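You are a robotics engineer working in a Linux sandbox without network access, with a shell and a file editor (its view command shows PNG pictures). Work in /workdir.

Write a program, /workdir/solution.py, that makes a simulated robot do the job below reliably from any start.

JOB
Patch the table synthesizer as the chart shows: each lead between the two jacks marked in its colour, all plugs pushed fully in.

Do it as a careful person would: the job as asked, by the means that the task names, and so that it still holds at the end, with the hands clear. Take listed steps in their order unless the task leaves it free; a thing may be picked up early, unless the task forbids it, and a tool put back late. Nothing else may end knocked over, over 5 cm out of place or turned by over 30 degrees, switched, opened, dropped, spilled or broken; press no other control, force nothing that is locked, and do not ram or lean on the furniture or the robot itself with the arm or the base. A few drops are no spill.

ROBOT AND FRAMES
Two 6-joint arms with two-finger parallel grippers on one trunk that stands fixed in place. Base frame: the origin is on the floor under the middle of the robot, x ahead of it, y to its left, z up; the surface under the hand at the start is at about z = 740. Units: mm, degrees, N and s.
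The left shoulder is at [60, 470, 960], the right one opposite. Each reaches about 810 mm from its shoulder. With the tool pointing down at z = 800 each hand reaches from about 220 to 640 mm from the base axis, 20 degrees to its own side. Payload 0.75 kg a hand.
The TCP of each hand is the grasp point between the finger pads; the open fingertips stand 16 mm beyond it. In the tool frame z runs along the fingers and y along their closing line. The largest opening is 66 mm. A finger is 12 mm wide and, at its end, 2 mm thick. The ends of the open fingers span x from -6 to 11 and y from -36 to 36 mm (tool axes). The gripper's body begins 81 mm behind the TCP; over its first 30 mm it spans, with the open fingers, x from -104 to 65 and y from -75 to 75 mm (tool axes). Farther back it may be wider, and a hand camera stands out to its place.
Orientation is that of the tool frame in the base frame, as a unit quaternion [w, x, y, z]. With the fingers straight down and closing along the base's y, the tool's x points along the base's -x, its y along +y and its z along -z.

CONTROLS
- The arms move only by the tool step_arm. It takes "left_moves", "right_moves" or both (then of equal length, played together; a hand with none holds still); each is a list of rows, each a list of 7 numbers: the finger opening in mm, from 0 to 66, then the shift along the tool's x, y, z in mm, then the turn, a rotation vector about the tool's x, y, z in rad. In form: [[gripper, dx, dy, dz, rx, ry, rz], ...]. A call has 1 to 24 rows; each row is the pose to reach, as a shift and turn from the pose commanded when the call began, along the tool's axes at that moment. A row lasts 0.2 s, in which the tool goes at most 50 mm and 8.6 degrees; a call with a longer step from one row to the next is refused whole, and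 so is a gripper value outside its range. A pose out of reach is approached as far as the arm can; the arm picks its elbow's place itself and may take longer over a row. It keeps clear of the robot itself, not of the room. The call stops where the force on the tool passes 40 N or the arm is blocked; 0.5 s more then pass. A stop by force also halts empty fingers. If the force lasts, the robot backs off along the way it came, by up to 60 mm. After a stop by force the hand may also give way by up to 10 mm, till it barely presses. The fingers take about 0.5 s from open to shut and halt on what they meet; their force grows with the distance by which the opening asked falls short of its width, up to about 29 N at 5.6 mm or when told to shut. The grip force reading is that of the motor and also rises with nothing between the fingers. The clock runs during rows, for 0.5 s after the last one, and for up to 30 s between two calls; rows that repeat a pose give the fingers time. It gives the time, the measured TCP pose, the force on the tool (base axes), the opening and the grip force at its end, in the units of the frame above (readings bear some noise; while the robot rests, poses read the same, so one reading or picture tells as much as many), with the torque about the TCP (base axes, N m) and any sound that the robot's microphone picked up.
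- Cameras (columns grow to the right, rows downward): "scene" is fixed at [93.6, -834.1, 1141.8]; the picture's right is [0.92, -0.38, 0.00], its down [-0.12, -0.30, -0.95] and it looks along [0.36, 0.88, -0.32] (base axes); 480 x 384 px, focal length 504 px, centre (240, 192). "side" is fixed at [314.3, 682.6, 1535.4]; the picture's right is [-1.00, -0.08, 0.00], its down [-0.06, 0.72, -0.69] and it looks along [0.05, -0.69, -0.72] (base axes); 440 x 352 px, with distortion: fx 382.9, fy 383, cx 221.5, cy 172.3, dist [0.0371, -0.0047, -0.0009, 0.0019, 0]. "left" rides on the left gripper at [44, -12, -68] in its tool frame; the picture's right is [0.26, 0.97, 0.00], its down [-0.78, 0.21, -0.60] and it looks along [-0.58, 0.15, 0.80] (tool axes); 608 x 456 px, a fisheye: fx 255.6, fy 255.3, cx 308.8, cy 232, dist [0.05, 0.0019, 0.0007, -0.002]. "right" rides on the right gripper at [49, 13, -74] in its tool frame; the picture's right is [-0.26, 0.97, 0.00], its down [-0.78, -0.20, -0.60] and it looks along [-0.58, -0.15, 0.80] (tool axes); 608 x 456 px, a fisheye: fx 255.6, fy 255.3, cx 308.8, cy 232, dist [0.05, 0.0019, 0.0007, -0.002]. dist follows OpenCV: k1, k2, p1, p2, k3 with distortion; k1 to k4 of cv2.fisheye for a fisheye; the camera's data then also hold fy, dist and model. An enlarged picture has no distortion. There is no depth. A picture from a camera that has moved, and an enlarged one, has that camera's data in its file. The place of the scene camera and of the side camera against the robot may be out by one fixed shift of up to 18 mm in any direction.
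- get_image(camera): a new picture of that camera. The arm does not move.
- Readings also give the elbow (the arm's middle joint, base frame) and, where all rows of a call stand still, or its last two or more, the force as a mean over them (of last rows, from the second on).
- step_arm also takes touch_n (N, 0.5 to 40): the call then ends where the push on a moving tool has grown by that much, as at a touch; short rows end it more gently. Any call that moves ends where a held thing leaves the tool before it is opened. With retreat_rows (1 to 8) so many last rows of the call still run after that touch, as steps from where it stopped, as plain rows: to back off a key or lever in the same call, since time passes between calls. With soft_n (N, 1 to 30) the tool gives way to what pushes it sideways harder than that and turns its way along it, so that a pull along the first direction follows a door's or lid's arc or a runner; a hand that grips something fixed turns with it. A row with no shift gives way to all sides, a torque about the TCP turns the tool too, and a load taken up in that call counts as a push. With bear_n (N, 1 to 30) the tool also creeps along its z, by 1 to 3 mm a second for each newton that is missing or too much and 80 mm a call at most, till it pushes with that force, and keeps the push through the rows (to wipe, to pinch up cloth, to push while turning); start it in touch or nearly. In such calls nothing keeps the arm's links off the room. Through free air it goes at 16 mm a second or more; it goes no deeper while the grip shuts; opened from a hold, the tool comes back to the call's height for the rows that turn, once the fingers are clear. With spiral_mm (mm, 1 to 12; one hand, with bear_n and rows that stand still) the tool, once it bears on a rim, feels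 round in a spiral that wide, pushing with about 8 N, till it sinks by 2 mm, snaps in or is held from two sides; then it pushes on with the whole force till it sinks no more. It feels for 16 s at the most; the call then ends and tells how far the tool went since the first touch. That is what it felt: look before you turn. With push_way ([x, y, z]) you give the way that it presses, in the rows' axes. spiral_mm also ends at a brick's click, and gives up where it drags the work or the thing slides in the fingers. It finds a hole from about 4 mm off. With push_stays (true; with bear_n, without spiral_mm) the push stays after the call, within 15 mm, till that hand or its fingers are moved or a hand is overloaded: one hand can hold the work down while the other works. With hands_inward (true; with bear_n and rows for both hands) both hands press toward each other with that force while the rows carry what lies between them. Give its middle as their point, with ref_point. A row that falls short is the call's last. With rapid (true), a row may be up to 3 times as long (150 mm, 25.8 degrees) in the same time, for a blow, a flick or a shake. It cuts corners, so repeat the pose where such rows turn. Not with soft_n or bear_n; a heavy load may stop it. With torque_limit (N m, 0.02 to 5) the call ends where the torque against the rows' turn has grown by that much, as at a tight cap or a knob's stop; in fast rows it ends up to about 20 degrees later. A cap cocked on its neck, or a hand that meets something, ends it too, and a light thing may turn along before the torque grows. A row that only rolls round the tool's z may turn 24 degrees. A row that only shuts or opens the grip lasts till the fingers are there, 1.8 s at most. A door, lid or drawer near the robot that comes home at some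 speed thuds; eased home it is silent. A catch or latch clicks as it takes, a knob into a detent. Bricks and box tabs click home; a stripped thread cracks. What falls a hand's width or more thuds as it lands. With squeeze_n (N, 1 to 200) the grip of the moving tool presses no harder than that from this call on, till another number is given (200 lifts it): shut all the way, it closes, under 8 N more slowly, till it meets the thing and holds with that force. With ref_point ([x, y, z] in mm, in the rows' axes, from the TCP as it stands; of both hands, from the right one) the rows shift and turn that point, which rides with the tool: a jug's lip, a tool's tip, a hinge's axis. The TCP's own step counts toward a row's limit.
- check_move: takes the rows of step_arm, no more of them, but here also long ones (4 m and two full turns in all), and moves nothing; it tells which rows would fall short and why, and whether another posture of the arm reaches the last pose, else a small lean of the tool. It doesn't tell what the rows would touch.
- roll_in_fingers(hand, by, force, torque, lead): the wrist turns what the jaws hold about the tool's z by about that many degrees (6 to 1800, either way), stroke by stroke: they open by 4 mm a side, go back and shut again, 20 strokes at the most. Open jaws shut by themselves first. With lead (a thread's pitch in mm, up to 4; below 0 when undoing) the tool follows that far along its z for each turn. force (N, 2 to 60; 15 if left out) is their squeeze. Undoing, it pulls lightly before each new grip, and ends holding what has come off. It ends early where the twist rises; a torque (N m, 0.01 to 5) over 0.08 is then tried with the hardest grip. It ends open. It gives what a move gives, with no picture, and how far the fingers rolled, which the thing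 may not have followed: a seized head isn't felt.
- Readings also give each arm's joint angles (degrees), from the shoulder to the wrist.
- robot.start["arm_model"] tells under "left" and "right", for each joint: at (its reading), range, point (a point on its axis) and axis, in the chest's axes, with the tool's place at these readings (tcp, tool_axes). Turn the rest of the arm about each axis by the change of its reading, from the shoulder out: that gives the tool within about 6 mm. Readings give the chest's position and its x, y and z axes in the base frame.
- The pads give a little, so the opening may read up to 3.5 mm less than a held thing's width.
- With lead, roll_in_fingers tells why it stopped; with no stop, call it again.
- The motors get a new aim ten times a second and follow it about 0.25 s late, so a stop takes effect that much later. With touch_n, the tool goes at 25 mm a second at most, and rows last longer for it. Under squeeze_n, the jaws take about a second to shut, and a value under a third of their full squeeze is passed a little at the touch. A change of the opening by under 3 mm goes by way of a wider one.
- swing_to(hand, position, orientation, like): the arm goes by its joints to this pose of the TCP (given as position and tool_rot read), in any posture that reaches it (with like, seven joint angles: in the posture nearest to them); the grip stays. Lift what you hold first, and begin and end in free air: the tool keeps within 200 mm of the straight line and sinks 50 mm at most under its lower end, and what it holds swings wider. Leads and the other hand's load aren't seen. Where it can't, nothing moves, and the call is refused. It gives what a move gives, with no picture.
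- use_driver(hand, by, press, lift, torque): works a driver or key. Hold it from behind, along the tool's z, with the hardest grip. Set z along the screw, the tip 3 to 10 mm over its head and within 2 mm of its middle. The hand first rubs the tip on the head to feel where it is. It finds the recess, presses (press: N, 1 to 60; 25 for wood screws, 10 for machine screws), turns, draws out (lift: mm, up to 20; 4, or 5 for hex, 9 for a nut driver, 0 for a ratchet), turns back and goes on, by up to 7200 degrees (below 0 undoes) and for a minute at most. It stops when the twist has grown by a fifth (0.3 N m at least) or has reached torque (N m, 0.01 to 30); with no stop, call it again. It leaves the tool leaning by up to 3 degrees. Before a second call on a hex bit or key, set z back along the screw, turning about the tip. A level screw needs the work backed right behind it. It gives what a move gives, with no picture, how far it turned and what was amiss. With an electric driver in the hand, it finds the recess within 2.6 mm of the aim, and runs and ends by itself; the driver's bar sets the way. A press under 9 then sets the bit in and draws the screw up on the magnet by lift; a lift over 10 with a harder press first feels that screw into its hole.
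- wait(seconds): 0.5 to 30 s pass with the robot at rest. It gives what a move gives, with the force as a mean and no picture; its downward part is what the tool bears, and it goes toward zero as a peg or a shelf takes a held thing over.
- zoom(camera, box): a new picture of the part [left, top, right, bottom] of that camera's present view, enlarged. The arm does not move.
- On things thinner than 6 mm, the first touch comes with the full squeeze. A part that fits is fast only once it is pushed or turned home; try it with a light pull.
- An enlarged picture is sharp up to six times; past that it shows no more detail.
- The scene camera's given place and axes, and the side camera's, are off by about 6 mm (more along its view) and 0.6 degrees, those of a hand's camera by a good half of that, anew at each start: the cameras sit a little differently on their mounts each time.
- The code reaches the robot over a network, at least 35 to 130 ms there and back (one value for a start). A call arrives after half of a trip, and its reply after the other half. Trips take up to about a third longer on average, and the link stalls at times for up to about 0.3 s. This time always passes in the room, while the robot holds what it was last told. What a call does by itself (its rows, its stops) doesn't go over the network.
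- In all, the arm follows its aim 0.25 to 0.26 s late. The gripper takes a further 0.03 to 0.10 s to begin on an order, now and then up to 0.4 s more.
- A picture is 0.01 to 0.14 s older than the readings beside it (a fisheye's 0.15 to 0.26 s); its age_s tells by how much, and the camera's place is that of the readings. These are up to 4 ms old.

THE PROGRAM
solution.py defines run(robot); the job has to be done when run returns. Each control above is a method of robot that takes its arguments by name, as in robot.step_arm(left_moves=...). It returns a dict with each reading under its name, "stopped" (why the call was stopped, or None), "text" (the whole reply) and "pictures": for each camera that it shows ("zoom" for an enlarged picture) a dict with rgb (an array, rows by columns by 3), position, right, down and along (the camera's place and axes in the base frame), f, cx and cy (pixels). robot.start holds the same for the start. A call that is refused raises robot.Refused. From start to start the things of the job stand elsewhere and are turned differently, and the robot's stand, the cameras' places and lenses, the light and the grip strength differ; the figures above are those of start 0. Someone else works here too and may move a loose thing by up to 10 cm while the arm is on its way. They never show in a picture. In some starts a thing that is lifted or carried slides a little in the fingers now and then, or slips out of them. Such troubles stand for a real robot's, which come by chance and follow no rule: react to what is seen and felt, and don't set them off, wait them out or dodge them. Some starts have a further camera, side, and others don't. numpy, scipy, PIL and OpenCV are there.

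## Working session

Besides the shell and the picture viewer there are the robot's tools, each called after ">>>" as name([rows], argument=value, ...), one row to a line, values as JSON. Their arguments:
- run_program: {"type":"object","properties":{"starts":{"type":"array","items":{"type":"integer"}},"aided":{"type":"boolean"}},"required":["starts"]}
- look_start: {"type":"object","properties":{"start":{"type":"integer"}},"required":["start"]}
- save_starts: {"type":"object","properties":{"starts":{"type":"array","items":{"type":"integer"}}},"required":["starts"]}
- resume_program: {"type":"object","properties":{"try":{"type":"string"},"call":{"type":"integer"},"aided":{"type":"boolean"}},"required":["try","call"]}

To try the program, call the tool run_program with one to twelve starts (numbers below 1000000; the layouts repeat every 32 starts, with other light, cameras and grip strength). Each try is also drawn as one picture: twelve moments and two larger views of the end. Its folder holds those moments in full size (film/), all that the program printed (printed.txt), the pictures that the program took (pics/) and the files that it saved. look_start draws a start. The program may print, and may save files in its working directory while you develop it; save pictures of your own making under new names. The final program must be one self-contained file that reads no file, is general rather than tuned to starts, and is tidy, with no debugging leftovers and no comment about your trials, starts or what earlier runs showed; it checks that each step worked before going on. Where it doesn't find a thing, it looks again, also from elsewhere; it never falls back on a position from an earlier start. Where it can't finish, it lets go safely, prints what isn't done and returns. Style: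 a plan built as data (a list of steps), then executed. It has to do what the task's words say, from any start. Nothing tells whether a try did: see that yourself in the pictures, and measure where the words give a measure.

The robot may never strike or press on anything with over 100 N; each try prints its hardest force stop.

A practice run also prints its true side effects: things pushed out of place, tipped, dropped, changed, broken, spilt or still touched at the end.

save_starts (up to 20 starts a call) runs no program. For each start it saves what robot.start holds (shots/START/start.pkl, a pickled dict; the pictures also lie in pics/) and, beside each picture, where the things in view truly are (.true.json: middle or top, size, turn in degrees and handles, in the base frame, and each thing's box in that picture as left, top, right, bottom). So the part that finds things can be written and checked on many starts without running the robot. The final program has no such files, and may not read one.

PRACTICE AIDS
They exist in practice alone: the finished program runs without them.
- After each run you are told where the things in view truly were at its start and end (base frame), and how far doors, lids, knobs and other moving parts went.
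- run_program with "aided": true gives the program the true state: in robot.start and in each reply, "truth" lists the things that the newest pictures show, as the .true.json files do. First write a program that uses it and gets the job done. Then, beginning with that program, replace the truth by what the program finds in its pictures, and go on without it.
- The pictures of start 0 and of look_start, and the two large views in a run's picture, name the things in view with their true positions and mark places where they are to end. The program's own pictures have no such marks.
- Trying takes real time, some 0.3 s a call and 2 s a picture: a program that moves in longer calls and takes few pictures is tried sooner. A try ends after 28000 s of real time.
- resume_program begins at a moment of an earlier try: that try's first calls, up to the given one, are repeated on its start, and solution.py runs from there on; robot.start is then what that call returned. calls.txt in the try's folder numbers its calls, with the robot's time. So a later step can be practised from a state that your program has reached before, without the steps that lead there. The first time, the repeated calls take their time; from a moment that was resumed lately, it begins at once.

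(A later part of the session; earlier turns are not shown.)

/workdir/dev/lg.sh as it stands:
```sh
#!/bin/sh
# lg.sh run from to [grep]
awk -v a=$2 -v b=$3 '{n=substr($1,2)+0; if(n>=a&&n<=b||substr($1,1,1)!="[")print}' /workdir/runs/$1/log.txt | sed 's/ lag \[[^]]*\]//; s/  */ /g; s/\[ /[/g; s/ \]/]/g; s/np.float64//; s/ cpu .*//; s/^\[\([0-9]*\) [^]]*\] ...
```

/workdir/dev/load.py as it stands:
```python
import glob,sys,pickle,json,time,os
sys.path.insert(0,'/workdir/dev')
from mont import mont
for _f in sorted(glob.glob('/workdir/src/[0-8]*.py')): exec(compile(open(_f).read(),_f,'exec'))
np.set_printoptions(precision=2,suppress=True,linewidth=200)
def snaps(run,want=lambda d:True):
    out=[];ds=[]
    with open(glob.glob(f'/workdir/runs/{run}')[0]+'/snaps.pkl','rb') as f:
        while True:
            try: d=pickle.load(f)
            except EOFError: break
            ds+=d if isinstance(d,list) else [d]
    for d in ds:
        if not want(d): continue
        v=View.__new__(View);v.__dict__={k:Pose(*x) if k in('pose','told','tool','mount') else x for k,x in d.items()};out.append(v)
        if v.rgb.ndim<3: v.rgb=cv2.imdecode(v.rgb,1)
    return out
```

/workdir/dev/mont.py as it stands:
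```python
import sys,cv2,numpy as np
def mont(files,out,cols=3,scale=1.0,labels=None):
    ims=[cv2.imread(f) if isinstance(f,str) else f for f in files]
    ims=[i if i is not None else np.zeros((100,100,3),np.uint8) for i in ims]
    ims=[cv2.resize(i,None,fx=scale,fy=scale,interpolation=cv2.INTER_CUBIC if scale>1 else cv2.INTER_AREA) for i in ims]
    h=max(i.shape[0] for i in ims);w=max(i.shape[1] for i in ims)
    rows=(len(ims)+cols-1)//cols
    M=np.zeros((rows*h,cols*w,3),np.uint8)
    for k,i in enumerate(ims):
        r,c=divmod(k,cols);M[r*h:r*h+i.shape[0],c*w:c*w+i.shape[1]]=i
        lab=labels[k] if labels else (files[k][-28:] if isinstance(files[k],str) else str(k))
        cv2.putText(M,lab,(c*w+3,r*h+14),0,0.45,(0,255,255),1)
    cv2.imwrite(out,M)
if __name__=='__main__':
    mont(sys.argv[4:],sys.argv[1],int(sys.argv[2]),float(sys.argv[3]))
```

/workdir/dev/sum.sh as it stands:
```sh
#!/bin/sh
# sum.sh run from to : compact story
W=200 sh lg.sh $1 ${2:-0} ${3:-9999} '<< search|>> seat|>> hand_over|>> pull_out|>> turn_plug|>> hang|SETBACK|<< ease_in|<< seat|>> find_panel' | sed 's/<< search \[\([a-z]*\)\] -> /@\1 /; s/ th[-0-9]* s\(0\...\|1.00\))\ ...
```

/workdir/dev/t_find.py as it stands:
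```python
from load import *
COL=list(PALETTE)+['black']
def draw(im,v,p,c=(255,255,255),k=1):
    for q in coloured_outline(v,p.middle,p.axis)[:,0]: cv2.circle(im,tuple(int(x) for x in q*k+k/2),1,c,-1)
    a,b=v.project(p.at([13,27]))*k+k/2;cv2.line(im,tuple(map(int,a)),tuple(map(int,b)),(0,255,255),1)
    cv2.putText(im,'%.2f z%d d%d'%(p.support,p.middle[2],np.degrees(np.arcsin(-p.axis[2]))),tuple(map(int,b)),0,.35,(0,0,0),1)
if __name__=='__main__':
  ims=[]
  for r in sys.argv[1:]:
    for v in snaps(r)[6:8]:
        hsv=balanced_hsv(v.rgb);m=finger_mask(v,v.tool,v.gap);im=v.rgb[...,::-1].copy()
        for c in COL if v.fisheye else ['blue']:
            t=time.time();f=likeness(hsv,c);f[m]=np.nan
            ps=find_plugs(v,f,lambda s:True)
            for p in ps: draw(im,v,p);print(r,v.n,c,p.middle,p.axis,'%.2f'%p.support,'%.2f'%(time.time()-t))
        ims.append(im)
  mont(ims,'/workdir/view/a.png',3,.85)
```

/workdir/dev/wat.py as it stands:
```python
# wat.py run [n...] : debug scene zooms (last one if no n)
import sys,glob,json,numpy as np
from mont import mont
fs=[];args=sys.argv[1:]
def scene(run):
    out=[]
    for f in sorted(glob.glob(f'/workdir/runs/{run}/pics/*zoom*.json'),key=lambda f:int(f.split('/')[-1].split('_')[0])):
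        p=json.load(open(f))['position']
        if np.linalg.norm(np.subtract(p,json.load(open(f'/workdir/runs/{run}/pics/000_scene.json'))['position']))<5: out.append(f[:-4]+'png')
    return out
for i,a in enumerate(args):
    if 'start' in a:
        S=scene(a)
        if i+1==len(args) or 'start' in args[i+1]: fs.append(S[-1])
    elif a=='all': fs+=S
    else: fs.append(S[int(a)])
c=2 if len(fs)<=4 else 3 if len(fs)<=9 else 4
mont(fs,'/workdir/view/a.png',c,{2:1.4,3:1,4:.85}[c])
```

View /workdir/view/a.png

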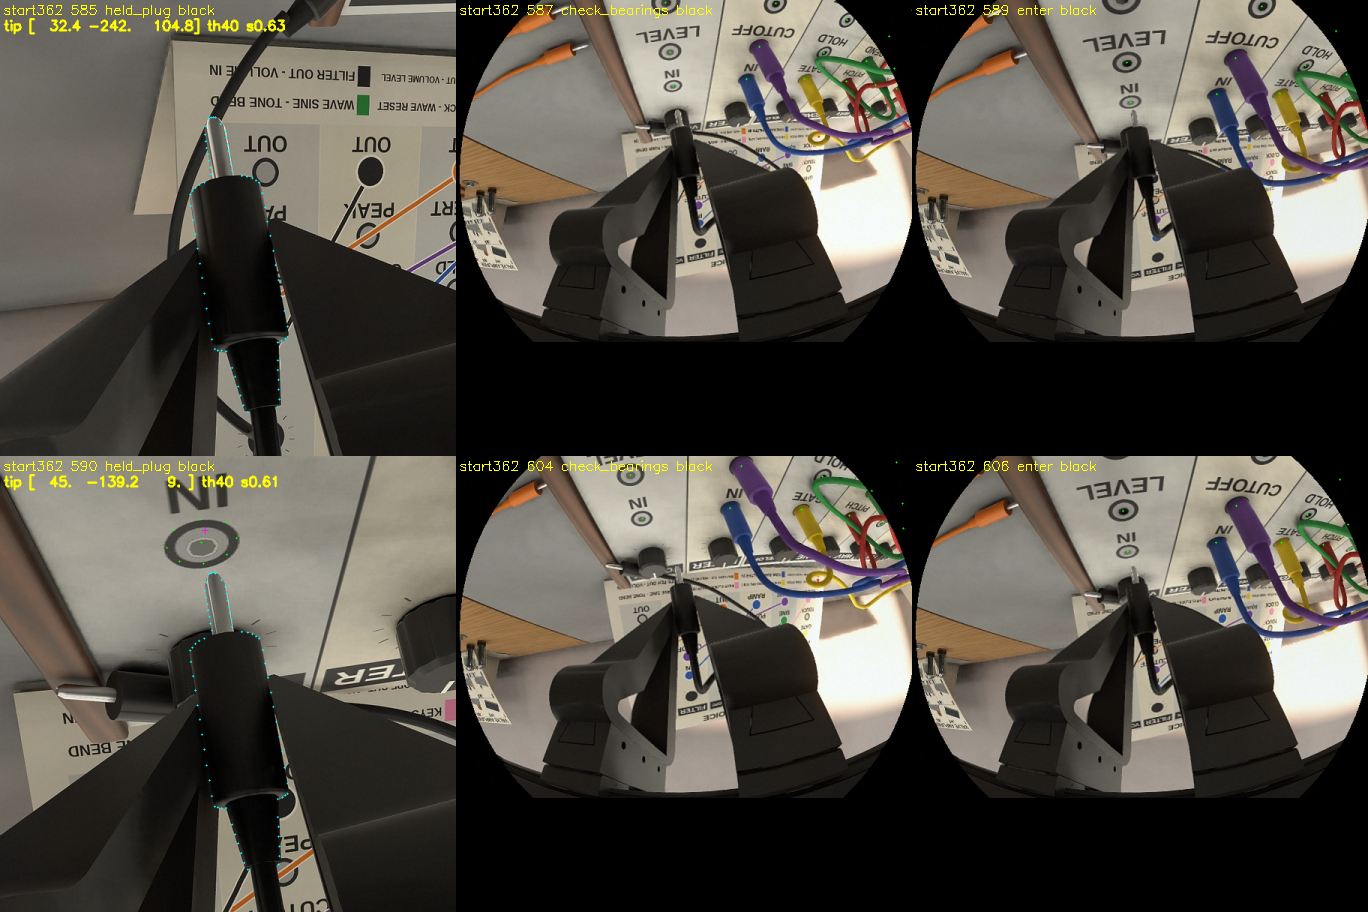

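```bash
cd /workdir/dev && W=190 sh lg.sh 030_start362 579 712 | grep -v close_up | cut -c1-175
```

```text
579 << held_plug [r, Plug([5.7 0. 7.9] [0.64 0. 0.77] th40 s0.00)] -> Plug([6. 0.1 7.1] [0.64 0. 0.76] th40 s0.63)
579 << pull_out [r, 15, 7.0] -> Plug([6. 0.1 7.1] [0.64 0. 0.76] th40 s0.63)
579 << hand_over [l, Plug([5.5 0.1 6.] [0.64 0.01 0.77] th40 s0.62), black] -> [r, Plug([6. 0.1 7.1] [0.64 0. 0.76] th40 s0.63)]
579 >> hang_out [r, 35.0, -240.0]
580 r move [-43.3 -28.8 116.7] err [-0.5 -0.4 -3.3] [-0.4 0.1 0.1] F [4.4, 9.3, 0.4] gap 10.9 24.7 strain 0.0 {'pace': 30}
581 r move [-111.3 -29.3 268.5] err [-0.3 -0.9 -1.5] [-0.4 -0.2 -0.1] F [0.5, -0.6, -2.8] gap 10.9 25.0 strain 0.0 {'pace': 30}
582 r move [-110.1 -240.3 269.2] err [0.9 -0.4 -0.8] [0.3 0. 0.1] F [2.7, 4.9, 2.0] gap 10.9 24.9 strain 0.0 {'pace': 30}
583 r move [34. -240.8 267.3] err [-1. -0.8 -2.7] [-0.1 0.4 -0.] F [-3.3, -3.7, -2.1] gap 10.9 24.9 strain 0.0 {'pace': 30}
584 r move [36.8 -240.5 131.] err [1.8 -0.5 0.9] [0.2 -0. -0.] F [-0.3, 1.6, 2.3] gap 10.9 25.1 strain 0.0 {'pace': 30}
584 << hang_out [r, 35.0, -240.0] -> None
585 << held_plug [r, Plug([6. 0.1 7.1] [0.64 0. 0.76] th40 s0.63)] -> Plug([5.9 0.1 7.4] [0.65 -0. 0.76] th40 s0.63)
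585 >> seat [r, Plug([5.9 0.1 7.4] [0.65 -0. 0.76] th40 s0.63), 20, black]
586 r move [36.1 -140.8 58.] err [1.2 2. -0.2] [0.1 -0.2 -0.1] F [1.0, 1.8, 1.4] gap 10.9 24.7 strain 0.0 {'rest': 1, 'pace': 32}
587 r bearings True [0.3 0.4 0.2] [0.01 -0.02 0.08] (0.5, 1.5) panel [461.2 116.7 795.5] -0.26
588 r move [50.2 -138.1 34.9] err [-2.3 1.1 0.8] [-0.2 0. 0.1] F [-4.4, -5.4, 0.4] gap 10.9 24.7 strain 0.0 {'pace': 15, 'rest': 1}
589 r bearings True [-0.5 -0.4 -0.5] [-0.01 0.03 -0.03] (0.5, 1.5) panel [461.5 116.9 795.5] -0.24
590 << held_plug [r, Plug([5.9 0.1 7.4] [0.65 -0. 0.76] th40 s0.63)] -> Plug([7.2 0.2 6.9] [0.59 -0.01 0.81] th36 s0.53)
591 r move [54.2 -140.1 30.] err [0.5 -1.1 0.8] [-0.2 0.2 0.1] F [-5.2, -5.0, 0.8] gap 10.9 24.8 strain 0.0 {'pace': 3}
592 r move [54.2 -139.1 24.2] err [0.5 -0.1 -1.] [-0.1 -0.1 -0.1] F [1.1, 2.5, 3.1] gap 10.9 24.5 strain 0.0 {'pace': 3, 'push': array([-0., -0., -2.])}
593 r move [54.1 -139.2 23.7] err [0.4 -0.2 0.5] [0. -0. -0.1] F [2.3, 1.0, 1.3] gap 10.9 25.0 strain 0.0 {'pace': 3, 'push': array([-0.84, 0.19, -2.74])}
594 r move [54.3 -139.2 23.4] err [0.6 -0.2 0.7] [-0. 0.1 0.1] F [0.5, 0.0, 2.9] gap 10.9 25.1 strain 0.0 {'pace': 3, 'push': array([-0.59, 0.25, -3.75])}
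594 << ease_in [r, Plug([7.2 0.2 6.9] [0.59 -0.01 0.81] th36 s0.53), 12, [48. -140. 0.]] -> True
595 r move [54.8 -138.7 17.3] err [1.1 0.3 5.1] [-0.3 -0.4 0.5] F [-3.3, -3.0, 17.2] gap 10.9 25.0 strain 0.0 {'pace': 3, 'push': array([0, 0, -10])}
596 r move [55.2 -138.8 17.1] err [1.4 0.2 4.9] [-0.3 -0.6 0.5] F [-2.5, -3.4, 20.3] gap 10.9 25.1 strain 0.0 {'pace': 3, 'push': array([0, 0, -15])}
597 r move [53.3 -138.9 18.4] err [-1.8 0. -4.6] [-0.4 0.6 -0.2] F [-1.7, -0.2, -7.8] gap 10.9 25.1 strain 0.0 {'pace': 3, 'push': array([0., 0., 2.]), 'squeeze_n': 200}
598 r move [53.7 -138.1 20.3] err [-1.4 0.8 -4.1] [-0.3 0.3 0.2] F [2.7, 6.5, -6.3] gap 10.9 25.4 strain 0.0 {'pace': 3, 'push': array([0., 0., 6.]), 'squeeze_n': 200}
599 r move [59.9 -136.2 44.] err [4.5 2.4 17.7] [1.1 -1.3 -0.2] F [-0.8, -1.0, -1.4] gap 10.9 24.7 strain 0.0 {'pace': 3, 'push': array([2.46, -0.43, 10.]), 'squeeze_n': 200}
600 r move [56.2 -138.4 57.6] err [1. 0.4 0.5] [0.1 -0. 0.2] F [0.6, -0.5, -3.3] gap 10.9 25.0 strain 0.0 {'pace': 15}
600 << draw_up [r] -> None
601 r move [55.3 -139.2 119.6] err [-0.9 -0.8 -0.4] [0.1 -0.3 -0.1] F [-0.3, -0.8, -2.5] gap 10.9 24.7 strain 0.0 {'pace': 25}
602 << held_plug [r, Plug([5.9 0.1 7.4] [0.65 -0. 0.76] th40 s0.63)] -> Plug([5.6 0.1 7.1] [0.68 -0. 0.74] th42 s0.63)
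603 r move [59.7 -123.5 60.8] err [0.2 -0.9 2.8] [0. -0.1 -0.] F [1.0, 2.5, 2.7] gap 10.9 25.1 strain 0.0 {'rest': 1, 'pace': 32}
604 r bearings True [0.1 0.2 -0.2] [0.11 0.04 -0.16] (0.5, 1.5) panel [461.2 116.8 795.5] -0.13
605 r move [53.6 -137.7 36.2] err [1.1 1.5 2.2] [-0.1 0.2 -0.1] F [4.4, 7.0, -1.9] gap 10.9 25.1 strain 0.0 {'pace': 15, 'rest': 1}
606 r bearings True [-0. -0.2 -0.3] [-0. 0.02 0.06] (0.5, 1.5) panel [461.2 116.9 795.5] -0.17
607 << held_plug [r, Plug([5.6 0.1 7.1] [0.68 -0. 0.74] th42 s0.63)] -> Plug([6.1 0.2 6.4] [0.65 -0. 0.76] th40 s0.60)
608 r move [53.1 -139.5 28.1] err [-0.2 -0.3 -0.3] [-0. -0.1 -0.3] F [-4.1, -5.3, -0.1] gap 10.9 25.1 strain 0.0 {'pace': 3}
609 r move [52.9 -139. 22.9] err [-0.3 0.1 -1.6] [-0.2 0.1 0.4] F [-1.8, -1.1, 4.0] gap 10.9 25.0 strain 0.0 {'pace': 3, 'push': array([-0., -0., -2.])}
609 << ease_in [r, Plug([6.1 0.2 6.4] [0.65 -0. 0.76] th40 s0.60), 12, [48. -140. 0.]] -> True
610 TEXT heard: snap
610 r move [52.5 -139.6 12.5] err [-0.9 -0.5 1.] [-0.4 -0.3 0.5] F [-3.4, -3.4, 14.7] gap 10.9 24.6 strain 0.0 {'pace': 3, 'push': array([0, 0, -10])}
611 r move [52.3 -139.3 12.2] err [-0.2 0.3 -0.3] [-0. 0. -0.] F [-0.8, -1.9, 3.7] gap 10.9 24.7 strain 0.0 {'push': array([0., 0., 0.])}
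612 r move [51.7 -139. 12.2] err [0. 0. 0.] [0. 0. 0.] F [-0.4, 0.2, -0.3] gap 20.7 0.0 strain 0.0 {'opening': 21}
613 r move [-5.3 -152.2 110.3] err [-0. -0.9 -0.4] [-0.1 -0.1 -0.3] F [0.2, -0.1, -3.2] gap 20.7 0.1 strain 0.0 {'pace': 25}
613 << seat [r, Plug([5.9 0.1 7.4] [0.65 -0. 0.76] th40 s0.63), 20, black] -> None
613 << plug_in [black] -> None
614 >> plug_in [black]
614 >> search [black]
615 r move [35.5 -296.1 137.] err [0.2 0.5 -1.6] [0.5 0.4 0.2] F [1.5, 1.4, 1.8] gap 66.1 0.0 strain 0.0 {'rest': 1, 'opening': 66}
621 r move [34.8 -222. 137.9] err [0.2 0.1 0.2] [-0.2 0.3 -0.] F [1.6, 1.1, 1.8] gap 66.1 0.0 strain 0.0 {'rest': 1, 'opening': 66}
626 r move [125.1 -229.6 173.2] err [1.6 1.1 -0.] [0.2 -0.3 0.3] F [1.1, 0.5, 2.2] gap 66.1 0.0 strain 0.0 {'rest': 1, 'opening': 66}
627 r bearings False [0. 0. 0.] [0. 0. 0.] (0.5, 1.5) panel [461.2 116.9 795.5] -0.17
628 << grasp [l, Plug([113. -184.2 -4.7] [0.49 0.25 -0.83] th149 s0.55)] -> [inf, None]
628 << grasp [r, Plug([113. -184.2 -4.7] [0.49 0.25 -0.83] th149 s0.55)] -> [9.5, Pose([110. -186. 5.] z[0.05 0.74 -0.67])]
631 r move [-7.3 -120.2 164.4] err [0.1 -0.6 1.6] [-0.1 -0.2 0.2] F [5.7, 7.7, 1.2] gap 66.1 0.1 strain 0.0 {'rest': 1, 'opening': 66}
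632 r bearings True [0.3 -0.6 -0.2] [-0.07 -0.01 0.11] (0.5, 1.5) panel [461.2 117.2 795.6] -0.25
636 << search [black] -> [r, Plug([113. -184.2 -4.7] [0.49 0.25 -0.83] th149 s0.55)]
636 >> pick [r, Plug([113. -184.2 -4.7] [0.49 0.25 -0.83] th149 s0.55), black]
636 << grasp [r, Plug([113. -184.2 -4.7] [0.49 0.25 -0.83] th149 s0.55)] -> [9.8, Pose([110. -186. 5.] z[0.05 0.74 -0.67])]
638 r move [111.4 -203.2 17.9] err [-0.1 -0.1 0.5] [0.3 0. -0.1] F [-0.2, 0.5, 1.7] gap 31.9 0.1 strain 0.0 {'rest': 1, 'opening': 32}
639 << sight [r, Plug([113. -184.2 -4.7] [0.49 0.25 -0.83] th149 s0.55), black] -> Plug([110.3 -186.4 13.4] [0.48 0.87 -0.11] th103 s0.57)
639 << grasp [r, Plug([110.3 -186.4 13.4] [0.48 0.87 -0.11] th103 s0.57)] -> [5.6, Pose([106. -192. 21.] z[0.21 0.18 -0.96])]
642 r move [101.7 -192.9 44.6] err [-1.6 0.2 2.2] [0.2 -0.1 0.1] F [1.4, 1.5, 1.8] gap 31.9 0.0 strain 0.0 {'rest': 1, 'opening': 32}
643 << sight [r, Plug([110.3 -186.4 13.4] [0.48 0.87 -0.11] th103 s0.57), black] -> None
648 SETBACK patch black - the plug is not where it was seen
649 >> recover [black]
650 r move [101.4 -192.4 111.2] err [-0.1 0.6 -8.7] [-0.6 0.6 0.1] F [-5.4, -4.5, -2.1] gap 31.9 0.0 strain 1.7 
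651 r move [101.6 -192.7 152.1] err [-0.1 0.1 2.] [0.4 0. -0.3] F [8.9, 6.7, 2.0] gap 31.9 0.1 strain 0.0 
651 << recover [black] -> None
651 >> plug_in [black]
651 >> search [black]
652 r move [123.9 -233.2 179.2] err [0.4 -2.4 6.] [0.2 -0.2 0.1] F [-0.3, 0.3, -1.9] gap 66.1 0.1 strain 0.0 {'rest': 1, 'opening': 66}
653 r bearings False [0. 0. 0.] [0. 0. 0.] (0.5, 1.5) panel [461.2 117.2 795.6] -0.25
657 r move [34.7 -221.6 139.5] err [-0. 0.5 1.8] [-0.1 -0.4 0.2] F [1.4, 0.9, 1.2] gap 66.1 0.0 strain 0.0 {'rest': 1, 'opening': 66}
663 r move [34.6 -296.5 137.8] err [-0.7 0.1 -0.9] [0.3 -0. 0.1] F [1.2, 0.7, 1.7] gap 66.1 0.0 strain 0.0 {'rest': 1, 'opening': 66}
668 r move [-6.3 -118.8 163.5] err [1. 0.8 0.6] [-0. -0.4 -0.2] F [-2.0, -3.0, -0.1] gap 66.1 0.0 strain 0.0 {'rest': 1, 'opening': 66}
669 r bearings True [-0.2 -0.1 -0.2] [-0.03 0.02 -0.06] (0.5, 1.5) panel [461.2 117.3 795.6] -0.23
674 r move [-82.5 -203.7 139.9] err [0.8 1.4 -0.1] [-0.1 -0. 0.2] F [0.3, 2.1, 2.5] gap 66.1 0.0 strain 0.0 {'rest': 1, 'opening': 66}
679 r move [-111.7 -105.5 138.3] err [0.3 -0.8 0.6] [-0.1 -0.3 -0.1] F [0.9, 1.5, 1.4] gap 66.1 0.1 strain 0.0 {'rest': 1, 'opening': 66}
680 r bearings True [0.4 0. -0.] [0.01 -0.05 -0.01] (0.5, 1.5) panel [461. 117.2 795.6] -0.23
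685 r move [-122.1 -566.5 180.4] err [-0.4 0.5 -3.1] [0.8 0.2 0.] F [4.0, 1.1, -0.2] gap 66.1 0.0 strain 0.0 {'rest': 1}
686 l move [24.7 82.4 179.6] err [2.1 0.8 -3.5] [0.5 0.6 -0.1] F [-4.6, 4.3, -2.3] gap 66.1 0.1 strain 0.0 {'rest': 1, 'opening': 66}
687 l bearings True [-0.4 -0.3 0.2] [-0.07 0.04 -0.02] (0.5, 1.5) panel [461.2 117.4 795.6] -0.24
692 << search [black] -> None
692 >> pull_out [r, 20]
693 l move [-126.9 329.7 184.] err [-1.4 -1.7 0.5] [-0.7 0.1 -0.1] F [4.8, -0.7, 1.1] gap 66.1 0.1 strain 0.0 {'rest': 1}
694 r move [29.8 -145.6 36.9] err [-0.2 -1.6 -2.3] [-0.4 0.2 -0.1] F [-4.1, -4.1, 0.8] gap 21.0 0.1 strain 0.0 {'rest': 1, 'opening': 21}
695 r bearings True [-0.3 0.1 -0.3] [0. -0. 0.09] (0.5, 1.5) panel [461.3 117.3 795.6] -0.26
696 r move [51.3 -140.3 11.7] err [-0.6 -1. -0.7] [-0.3 0. -0.2] F [-4.0, -6.0, 1.4] gap 21.0 0.1 strain 0.0 {'pace': 8, 'push': array([0., 0., 0.])}
697 r move [51.7 -139.7 11.9] err [0. 0. 0.] [0. 0. 0.] F [-5.4, -3.4, 4.4] gap 10.9 24.8 strain 0.0 {'opening': 0, 'squeeze_n': 200}
698 r move [51.7 -139.6 12.] err [0. 0.1 -5.9] [-0.1 0.1 -0.] F [3.4, 3.7, -9.2] gap 10.9 24.8 strain 0.0 {'pace': 3, 'push': array([0., 0., 2.]), 'squeeze_n': 200}
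699 r move [51.3 -139.9 12.1] err [-0.4 -0.2 -5.9] [-0.3 0.4 -0.1] F [7.7, 9.7, -12.3] gap 10.9 25.0 strain 0.0 {'pace': 3, 'push': array([0., 0., 6.]), 'squeeze_n': 200}
700 r move [51.3 -139.7 12.4] err [-0.4 0. -5.7] [-0.2 0.2 -0.1] F [3.3, 8.7, -12.0] gap 10.9 24.9 strain 0.0 {'pace': 3, 'push': array([2.46, -0.43, 10.]), 'squeeze_n': 200}
701 r move [51.1 -139.5 12.9] err [-0.6 0.2 -5.5] [-0.2 0.2 -0.1] F [1.3, 0.6, -13.7] gap 10.9 24.9 strain 0.0 {'pace': 3, 'push': array([-1.61, 1.92, 14.]), 'squeeze_n': 200}
702 r move [51.2 -139.3 13.4] err [-0.5 0.4 -5.5] [-0.2 0.2 -0.2] F [1.0, 4.6, -13.7] gap 10.9 25.1 strain 0.0 {'pace': 3, 'push': array([-0. , -2.5, 18.]), 'squeeze_n': 200}
703 r move [52. -138.7 15.3] err [0.3 1. -4.1] [-0.3 0.1 0.] F [-3.2, -0.6, -15.1] gap 10.9 25.3 strain 0.0 {'pace': 3, 'push': array([1.61, 1.92, 22.]), 'squeeze_n': 200}
704 r move [52.4 -138.7 16.5] err [0.7 1. -4.8] [-0.4 0.1 0.1] F [1.4, 2.4, -12.5] gap 10.9 25.2 strain 0.0 {'pace': 3, 'push': array([-2.46, -0.43, 22.]), 'squeeze_n': 200}
705 r move [52.6 -138.6 17.] err [0.9 1.1 -5.5] [-0.4 0.1 0.1] F [0.3, 2.8, -12.7] gap 10.9 25.1 strain 0.0 {'pace': 3, 'push': array([2.17, -1.25, 22.]), 'squeeze_n': 200}
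706 r move [54.2 -137.8 19.5] err [2.4 1.9 -3.5] [-0.3 -0.2 0.5] F [3.3, 2.7, -11.5] gap 10.9 24.9 strain 0.0 {'pace': 3, 'push': array([-0.86, 2.35, 22.]), 'squeeze_n': 200}
707 r move [54.6 -137.6 20.6] err [2.8 2.1 -4.9] [-0.4 -0.3 0.3] F [6.0, 2.7, -12.0] gap 10.9 24.6 strain 0.0 {'pace': 3, 'push': array([-0.86, 2.35, 22.]), 'squeeze_n': 200}
708 TEXT heard: pop
708 r move [55. -137.8 21.8] err [3.2 1.9 -4.8] [-0.4 -0.7 0.2] F [7.4, 11.0, -9.4] gap 10.9 24.7 strain 0.0 {'pace': 3, 'push': array([-0.86, -2.35, 22.]), 'squeeze_n': 200}
709 r move [55.5 -137.6 23.2] err [3.7 2.1 -4.6] [-0.4 -0.6 0.4] F [5.0, 6.8, -9.2] gap 10.9 24.3 strain 0.0 {'pace': 3, 'push': array([2.17, 1.25, 22.]), 'squeeze_n': 200}
709 SETBACK patch black - the plug is stuck
710 >> recover [black]
711 r move [57.2 -136.4 37.8] err [1.6 1.1 8.6] [0.5 -0.4 -0.2] F [-1.1, -1.7, -2.7] gap 10.9 25.1 strain 0.0 {'pace': 3, 'push': array([0., 0., 2.]), 'squeeze_n': 200}
712 r move [54.8 -139. 62.] err [-0.8 -1.4 -1.2] [0.2 -0.1 -0.1] F [0.6, -0.2, -2.2] gap 10.9 24.7 strain 0.0 {'pace': 15}
712 << draw_up [r] -> None
```

```bash
cd /workdir/dev && sh sum.sh 030_start369 520 900; sh sum.sh 030_start357 470 760;  sh sum.sh 030_start362 894 1212; cat st_land.py
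```

```text
526 seat7l th39 T OK
542 @black [l, [108 240 -46] [-0.22 -0.94 -0.27] 1.00 turn 557 RELAY hang T 574 pull15r hang 591 seat20r th43 T OK
609 @black [r, [112 -209 -31] [-0.28 0.41 -0.86] 0.79 624 SETBACK patch black - the plug is not where it was seen
645 @black [r, [92 -201 -49] [-0.87 -0.49 0.01] 0.79 turn 659 SETBACK patch black - the fingers stand 0.0 mm apart, which is not a plug
714 @black None 714 pull20r hang turn 739 seat20r th47 T OK
759 @black [r, [79 -276 -46] [-0.26 -0.94 -0.23] 0.71 turn 772 SETBACK patch black - the right hand was stopped on its way
783 @black [r, [60 -206 -35] [-0.53 -0.44 -0.73] 1.00 turn 800 seat19r th47 T OK
816 @orange [r, [74 -262 -44] [-0.44 -0.82 -0.36] 0.95 turn hang 837 seat21r th49 T OK
855 @orange [r, [-0.3 -207 -35] [-0.52 -0.48 -0.71] 0.93 863 seat15r th43 T OK 
turn 482 RELAY hang T 497 pull15r hang 513 seat20r th40 T OK
552 @black [r, [77 -189 -44] [-0.92 -0.15 -0.37] 0.68 558 SETBACK patch black - the plug is not where it was seen
591 @black [r, [-184 -158 -16] [-0.18 0.63 -0.75] 0.55 592 SETBACK patch black - the right hand was stopped on its way
607 @black [r, [-188 -154 -34] [-0.17 0.65 -0.74] 0.58 608 SETBACK patch black - the right hand was stopped on its way
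635 @black [r, [-188 -154 -34] [-0.18 0.64 -0.75] 0.60 636 SETBACK patch black - the right hand was stopped on its way
682 @black None 682 pull20r hang 697 seat20r th47 T OK
713 @black [r, [57 -239 -47] [-0.69 -0.71 -0.17] 0.99 turn 728 seat19r th42 T OK
746 @orange [r, [187 -157 -47] [-0.49 0.86 -0.15] 0.94 turn 
897 @orange [r, [-7.8 -229 -49] [-0.06 1. -0.03] 0.71 turn hang 918 seat21r th42 T OK
949 @orange [r, [66 -237 -41] [0.58 0.66 -0.48] 0.87 957 seat15r th44 T OK
990 @black [r, [-10 -212 -48] [-0.98 0.17 -0.08] 1.00 turn hang 1010 seat20r th39 T OK
1037 @black [r, [110 -185 2.3] [0.51 0.25 -0.82] 0.56 1044 SETBACK patch black - the plug is not where it was seen
1087 @black None 1087 pull20r hang 1103 SETBACK patch black - the right hand was stopped on its way
1132 @black [r, [-8.2 -237 -48] [-0.99 0.13 -0.07] 1.00 turn hang 1152 seat20r th41 T OK
1201 @black [r, [111 -185 2.5] [0.47 0.26 -0.84] 0.56 1208 SETBACK patch black - the plug is not where it was seen 
import re,glob,sys,collections,numpy as np
D=collections.defaultdict(list)
for f in sorted(sum((glob.glob(f'/workdir/runs/{r}_*/log.txt') for r in sys.argv[1:]),[])):
    land=None;jack=None
    for l in open(f):
        m=re.search(r'>> hang_out \[(\w), ([-\d.]+), ([-\d.]+)',l)
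        if m: land=(float(m[2]),float(m[3]));jack=None
        m=re.search(r'<< seat .*, (\d+), (\w+)\]',l)
        if m and land: jack=(int(m[1]),m[2])
        m=re.search(r'<< search \[(\w+)\] -> (.*)',l)
        if m and land and jack and m[1]==jack[1]:
            p=re.search(r'Plug\(\[(.*?)\]',m[2])
            D[jack].append((f.split('/')[-2].replace('_start','/'),land,[float(x) for x in p[1].split()] if p else None))
            land=jack=None
for j,L in sorted(D.items()):
    print(j,len(L));print('   ',' '.join('%d>(%d,%d)'%(l[0],p[0],p[1]) if p else '%d>None'%l[0] for r,l,p in L))
```

```bash
cd /workdir/dev && python3 wat.py 030_start369 12 13 14 15 16 17 030_start357 12 13 14 15 16 17
```

```text
(no output)
```

View /workdir/view/a.png

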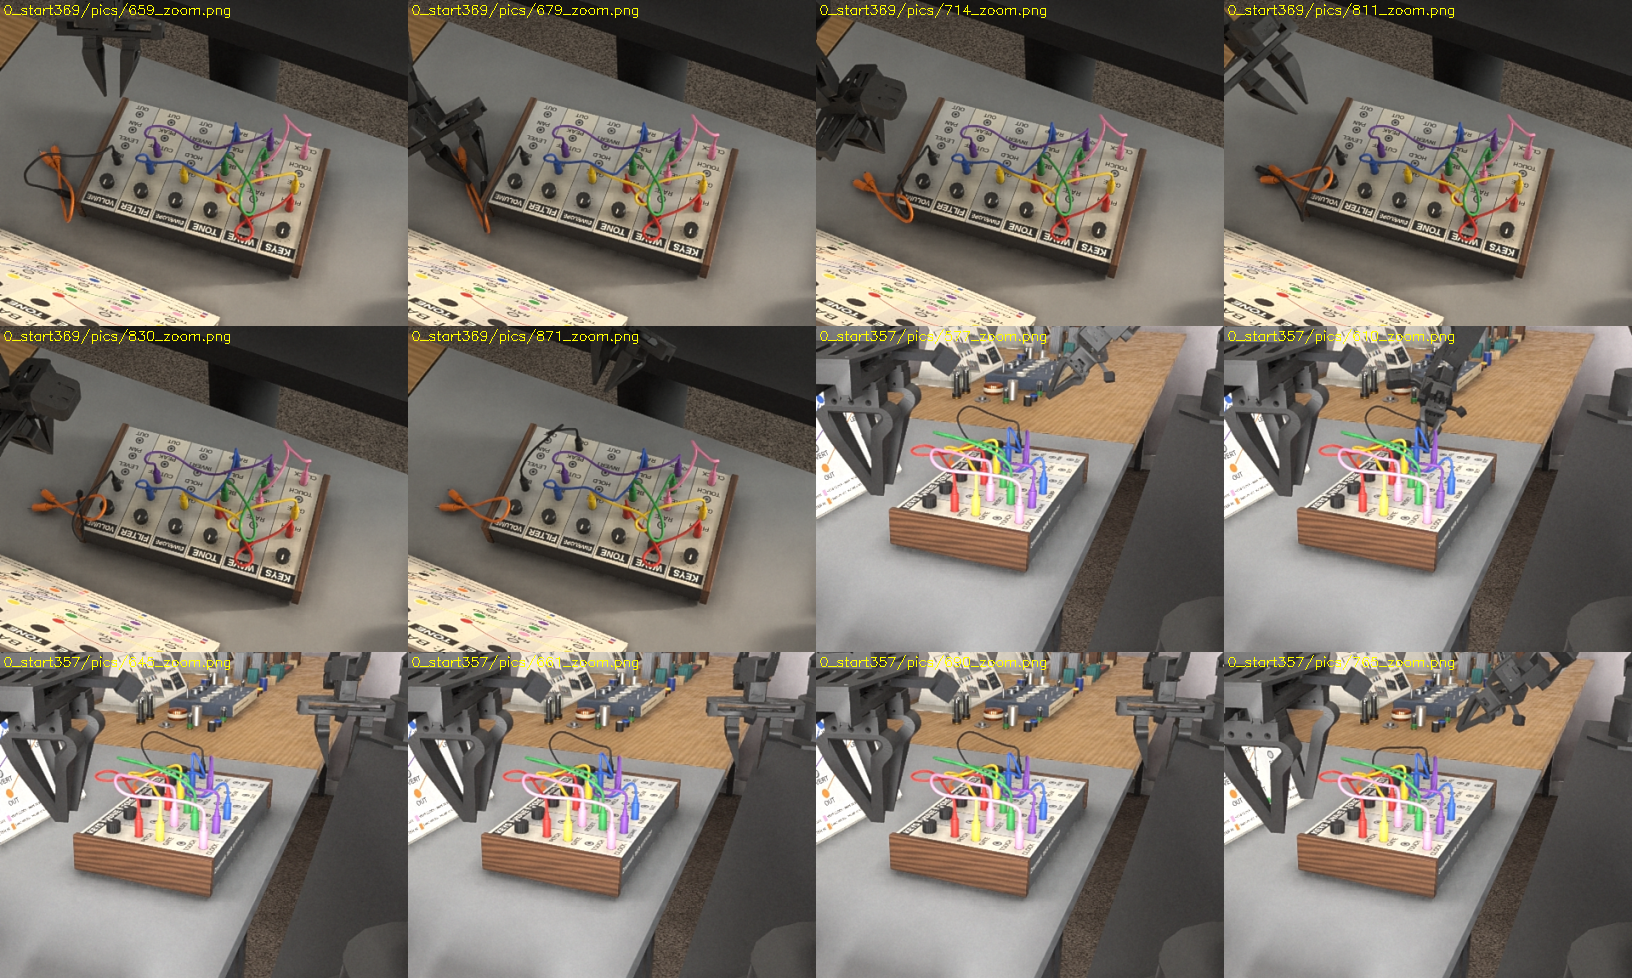

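```bash
cd /workdir/dev && python3 st_land.py 026 027 028 029 030; python3 show.py 030_start357 526-531 553-557
```

```text
(0, 'red') 6
    70>(103,234) 50>(69,221) 15>(35,208) 15>(57,218) 45>(54,217) 15>(58,273)
(1, 'yellow') 54
    20>(103,240) -10>(40,218) 70>(103,255) 30>(40,256) 60>(95,273) 0>(73,244) 20>(79,233) 10>(81,229) 50>(83,204) 0>(30,245) 20>None 20>None 20>(67,228) 20>(83,235) 5>(45,221) -25>(48,256) -15>(25,249) -25>(51,212) -15>(46,219) -25>(13,258) -15>(36,220) -15>(47,225) -15>(42,216) -15>(55,244) -25>(14,218) -25>(7,234) -25>(13,235) -15>(45,230) -15>(17,267) -25>(-9,275) -15>(46,223) -25>(35,225) -25>(37,228) -25>(21,230) -15>(51,223) -25>(19,259) -15>(15,264) -25>(25,224) -15>(50,216) -15>(52,223) -15>(46,228) -15>(49,224) -25>(26,227) -25>(33,261) -25>(-26,275) -15>(37,193) -25>(31,220) -15>(25,226) -15>(40,228) -25>(9,258) 45>(151,247) -15>(69,238) -25>(28,223) -15>(56,228)
(5, 'pink') 58
    20>(55,236) -10>(12,210) 70>(69,223) 30>(192,116) 30>(52,101) 30>(-30,97) 60>(49,224) 0>(18,208) 20>(34,211) 10>(30,239) 50>(75,210) 0>(16,213) 20>(31,212) 5>(47,207) -25>(0,208) -15>(18,211) -25>(10,208) -15>(40,208) -25>(3,196) -15>(19,207) -15>(8,211) -15>(23,208) -15>(21,220) -25>(34,220) -25>(7,205) -25>(4,208) -15>(14,208) -15>(24,233) -25>(14,206) -15>(12,210) -25>(7,204) -25>(13,218) -25>(6,208) -15>(19,207) -25>(21,191) -15>(8,207) -25>(2,210) -15>None -15>None -15>(-10,222) -15>(33,220) -15>(14,207) -15>(11,207) -25>(13,157) -25>None -25>None -25>(76,-13) -25>(-8,206) -25>(16,210) 25>(52,209) -25>(6,207) -15>(-3,208) -15>(20,209) -25>(7,208) 45>(54,210) -15>(12,209) -25>(10,207) -15>(16,207)
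(6, 'green') 5
    -10>(22,225) -10>(7,235) -25>(33,215) 45>(51,213) -25>(8,222)
(8, 'red') 46
    70>(82,-192) 30>(75,-192) 10>(84,-192) 0>(78,-192) 70>(82,-191) 70>(84,-192) 30>(74,-191) -10>(52,-191) 40>(90,-193) 50>(101,-191) -15>(41,-191) 45>(79,-191) 15>(61,-191) -25>(64,-191) 5>(45,-191) -5>(43,-196) -5>(74,-193) 15>(60,-191) -25>(32,-196) -25>(58,-191) 5>(47,-191) 15>(74,-191) 45>(100,-192) -25>(57,-192) -25>(28,-198) 45>(83,-191) -25>(59,-193) 45>(97,-193) 15>(86,-190) -15>(62,-191) -25>(57,-192) -15>(71,-192) 15>(93,-189) -25>(31,-196) 15>(53,-191) 45>(103,-190) -15>(39,-196) -25>(29,-197) -15>(35,-191) -25>(29,-197) 35>(97,-191) 5>(88,-191) 15>(52,-190) -15>(37,-196) 45>(77,-191) 45>(102,-189)
(9, 'green') 47
    -10>(32,-192) 20>(61,-192) -10>(30,-191) 0>(56,-191) 70>(62,-192) -10>(35,-191) -10>(38,-190) -10>(35,-192) -10>(61,-191) 50>(65,-191) -15>(31,-191) 45>(63,-191) -15>(31,-191) -25>(40,-190) -15>(62,-191) -15>(29,-189) -25>(34,-192) -15>(66,-190) -25>(27,-190) -25>(22,-190) -15>(25,-191) 5>(38,-190) -25>(21,-191) -25>(23,-192) -25>(50,-191) 45>(79,-189) -25>(20,-192) -25>(43,-192) -25>(23,-189) -25>(50,-189) -25>(23,-190) -25>(21,-190) -25>(44,-189) -25>(26,-190) -15>(65,-192) 45>(77,-189) -25>(26,-190) -25>(27,-191) -25>(49,-191) -25>(54,-191) 35>(63,-191) -25>(20,-191) -15>(40,-91) -25>(25,-190) -25>(55,-191) 45>(62,-191) 45>(74,-190)
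(11, 'blue') 53
    -10>(18,220) -10>(40,192) -10>(-22,209) -10>(-4,207) 60>(54,191) -10>(22,151) -10>(-5,156) -10>(41,216) -10>(-11,206) -10>(6,208) -10>(-1,207) -10>(28,234) -10>(37,218) -25>(-12,206) -25>(-29,203) -25>(39,232) -25>(27,192) -25>(11,213) -25>(40,227) -25>(22,217) -25>(42,232) -25>(20,211) -25>(-25,202) -25>(20,215) -25>(-2,205) -25>(34,237) -25>(-30,212) -25>(-10,225) -25>(-18,203) -25>(-25,208) -25>(-29,190) -25>(15,207) -25>(38,239) -25>(45,225) -25>(-28,213) -25>(7,223) -25>(23,213) -25>(-7,210) -25>(45,232) -25>(33,119) -25>(-14,209) -25>(48,226) -25>(-33,206) -25>(-14,209) 25>(20,207) -25>(-13,203) -25>(43,233) -25>(38,237) -25>(-19,158) 45>(20,215) -25>(25,245) -25>(33,232) -25>(49,237)
(17, 'purple') 51
    70>(68,-239) 20>(70,-202) -10>(3,-212) -10>(21,-228) 0>(27,-208) 70>(144,-183) 70>(121,-203) 20>(57,-229) 70>(78,-212) -10>(13,-212) 70>(63,-231) 70>(83,-211) -15>(18,-206) 45>(50,-234) 25>(57,-211) -25>(9,-224) -15>(39,-228) -15>(17,-208) 45>(61,-227) -15>(19,-218) -25>(-5,-208) -15>(54,-220) -25>(15,-253) 15>(38,-228) -25>(8,-230) -25>(11,-225) -25>(29,-229) 45>(78,-205) -25>(9,-224) -25>(14,-234) -25>(15,-228) -25>(142,-245) -25>(30,-247) -25>(0,-207) -25>(10,-231) -25>(126,-248) -15>(45,-231) 45>(64,-210) -25>(9,-217) -25>(12,-218) -25>(15,-226) -25>(37,-225) 45>(64,-222) -25>(0,-224) -15>(34,-233) -25>(18,-218) -25>(11,-209) 35>(47,-215) 45>(42,-237) -25>(42,-303) 45>(89,-210)
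(20, 'black') 62
    70>(69,-207) 30>(40,-220) -10>(56,-244) -10>(54,-221) 0>(8,-126) 70>(160,-201) 70>(101,-268) 70>(111,-191) 70>(127,-293) 50>(-23,-126) 70>(120,-246) 70>(141,-215) 70>(58,-228) 70>(-4,-162) -15>(59,-223) 45>(89,-240) 25>(32,-211) -25>(35,-208) 5>(33,-227) -5>(-13,-136) 45>(83,-260) 15>(66,-243) -25>(35,-232) -25>(23,-211) -15>(-16,-252) 45>(120,-227) 15>(35,-214) 45>None 45>(28,-152) -25>(5,-196) -25>(14,-244) -25>(53,-186) 45>(55,-214) -25>(41,-211) 45>(6,-162) 15>(12,-216) -15>None -15>(3,-207) -25>(39,-224) -15>(34,-203) 15>(-1,-253) -25>(61,-236) 5>None 5>(41,-208) 45>(61,-225) -15>(54,-220) -25>(26,-207) -25>(43,-228) -25>(55,-222) 45>(81,-214) 45>(128,-269) 15>(77,-189) 15>(57,-239) -15>(44,-275) 45>(124,-234) 35>(113,-184) 15>(110,-185) 15>(111,-185) 45>(18,-158) 45>(112,-209) 45>(79,-276) 45>(46,-197)
(21, 'orange') 52
    20>(79,-214) 20>(39,-209) 20>(36,-259) 20>(64,-212) 20>(54,-215) 20>(60,-262) 20>(73,-215) 20>(44,-244) 20>(36,-259) 20>(45,-236) 20>(75,-212) 20>(61,-220) -15>(19,-220) -15>(-45,-294) -15>(25,-231) -15>(2,-227) -15>(16,-239) -15>(30,-218) -15>(42,-210) -15>(4,-217) -15>(4,-248) -15>(11,-253) -15>(29,-218) -15>(41,-213) -15>(51,-217) -15>(3,-226) -15>(4,-259) -15>(19,-238) -15>(56,-207) -15>(33,-228) -15>(-4,-218) -15>(20,-240) -15>(-29,-258) -15>(13,-240) -15>(24,-235) -15>(35,-234) -15>(28,-187) -15>(39,-247) -15>(32,-232) -15>(-47,-246) -15>(31,-213) -15>(12,-208) -15>(20,-231) -15>(44,-225) -15>(23,-228) -15>(28,-255) -15>(-28,-259) -15>(48,-225) 35>(66,-237) -15>(17,-254) -15>(0,-207) -15>(53,-213)
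```

View /workdir/view/a.png

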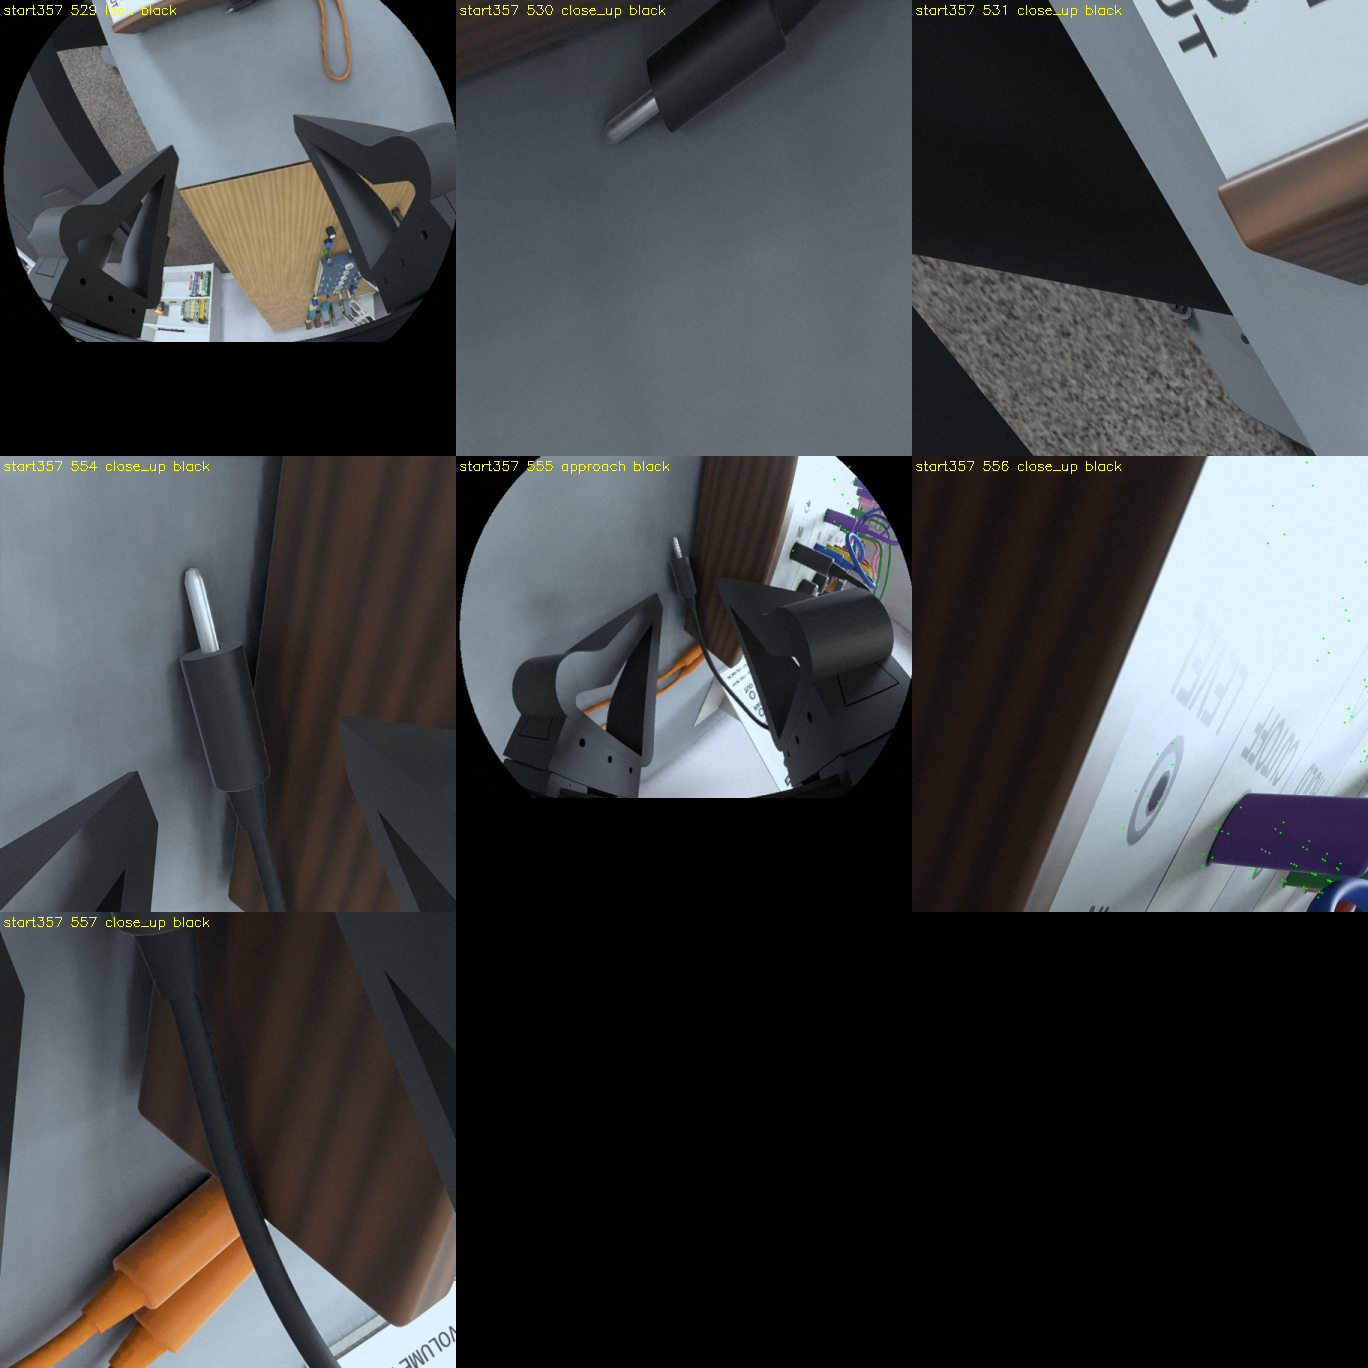

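```bash
cd /workdir/dev && sh sum.sh 030_start347 200 560; sh sum.sh 030_start361 350 660; python3 wat.py 030_start347 4 5 6 7 8 9 030_start361 8 9 10 11 12 13 14
```

```text
202 @pink [l, [132 252 -49] [-0.15 -0.99 -0.01] 0.91 turn hang 223 seat5l th33 T OK
271 @pink None 271 pull5l hang turn 298 seat5l th44 T OK
347 @pink None 347 pull5l hang turn 376 seat5l th43 T OK 389 SETBACK patch pink - one end is still loose
411 @pink [r, [76 -13 6.5] [-0.55 -0.83 -0.04] 0.66 417 SETBACK patch pink - the plug is not where it was seen
446 @pink [r, [77 -12 6.4] [-0.55 -0.83 -0.03] 0.68 452 SETBACK patch pink - the plug is not where it was seen
492 @pink None 492 pull5l hang 508 seat5l th42 T OK
525 @pink [l, [-8.2 206 -44] [-0.89 0.23 -0.38] 0.92 turn 540 seat3l th38 T OK
558 @green [r, [-93 -251 -48] [0.09 0.99 0.09] 0.94 
350 @blue [l, [52 239 -48] [0.98 -0.16 0.09] 0.82 turn hang turn 378 seat11l th44 T OK
393 @blue [l, [-19 158 18] [0.71 0.27 -0.65] 0.95 turn 413 SETBACK patch blue - the plug lies askew in the fingers
447 @blue [l, [-17 249 -33] [-0.53 -0.25 -0.81] 0.74 456 SETBACK patch blue - the plug is not where it was seen
462 @blue [l, [-9.9 249 -33] [-0.53 -0.3 -0.8] 0.82 468 SETBACK patch blue - the left hand was stopped on its way
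493 @blue [l, [-13 246 -34] [-0.53 -0.39 -0.75] 0.81 501 SETBACK patch blue - the left hand was stopped on its way
531 @blue None 531 pull11l 534 FINDPANEL 539 SETBACK patch blue - the fingers stand 7.7 mm apart, which is not a plug
549 @blue [l, [-67 193 -29] [-0.2 -0.17 -0.97] 0.67 557 seat16l th33 560 FINDPANEL T OK
597 @purple [r, [147 -295 -49] [0.23 0.97 0.03] 0.90 turn hang 616 seat17r th41 T OK
632 @purple [r, [11 -209 -37] [-0.58 -0.49 -0.65] 0.95 640 RELAY T 653 pull15l 
```

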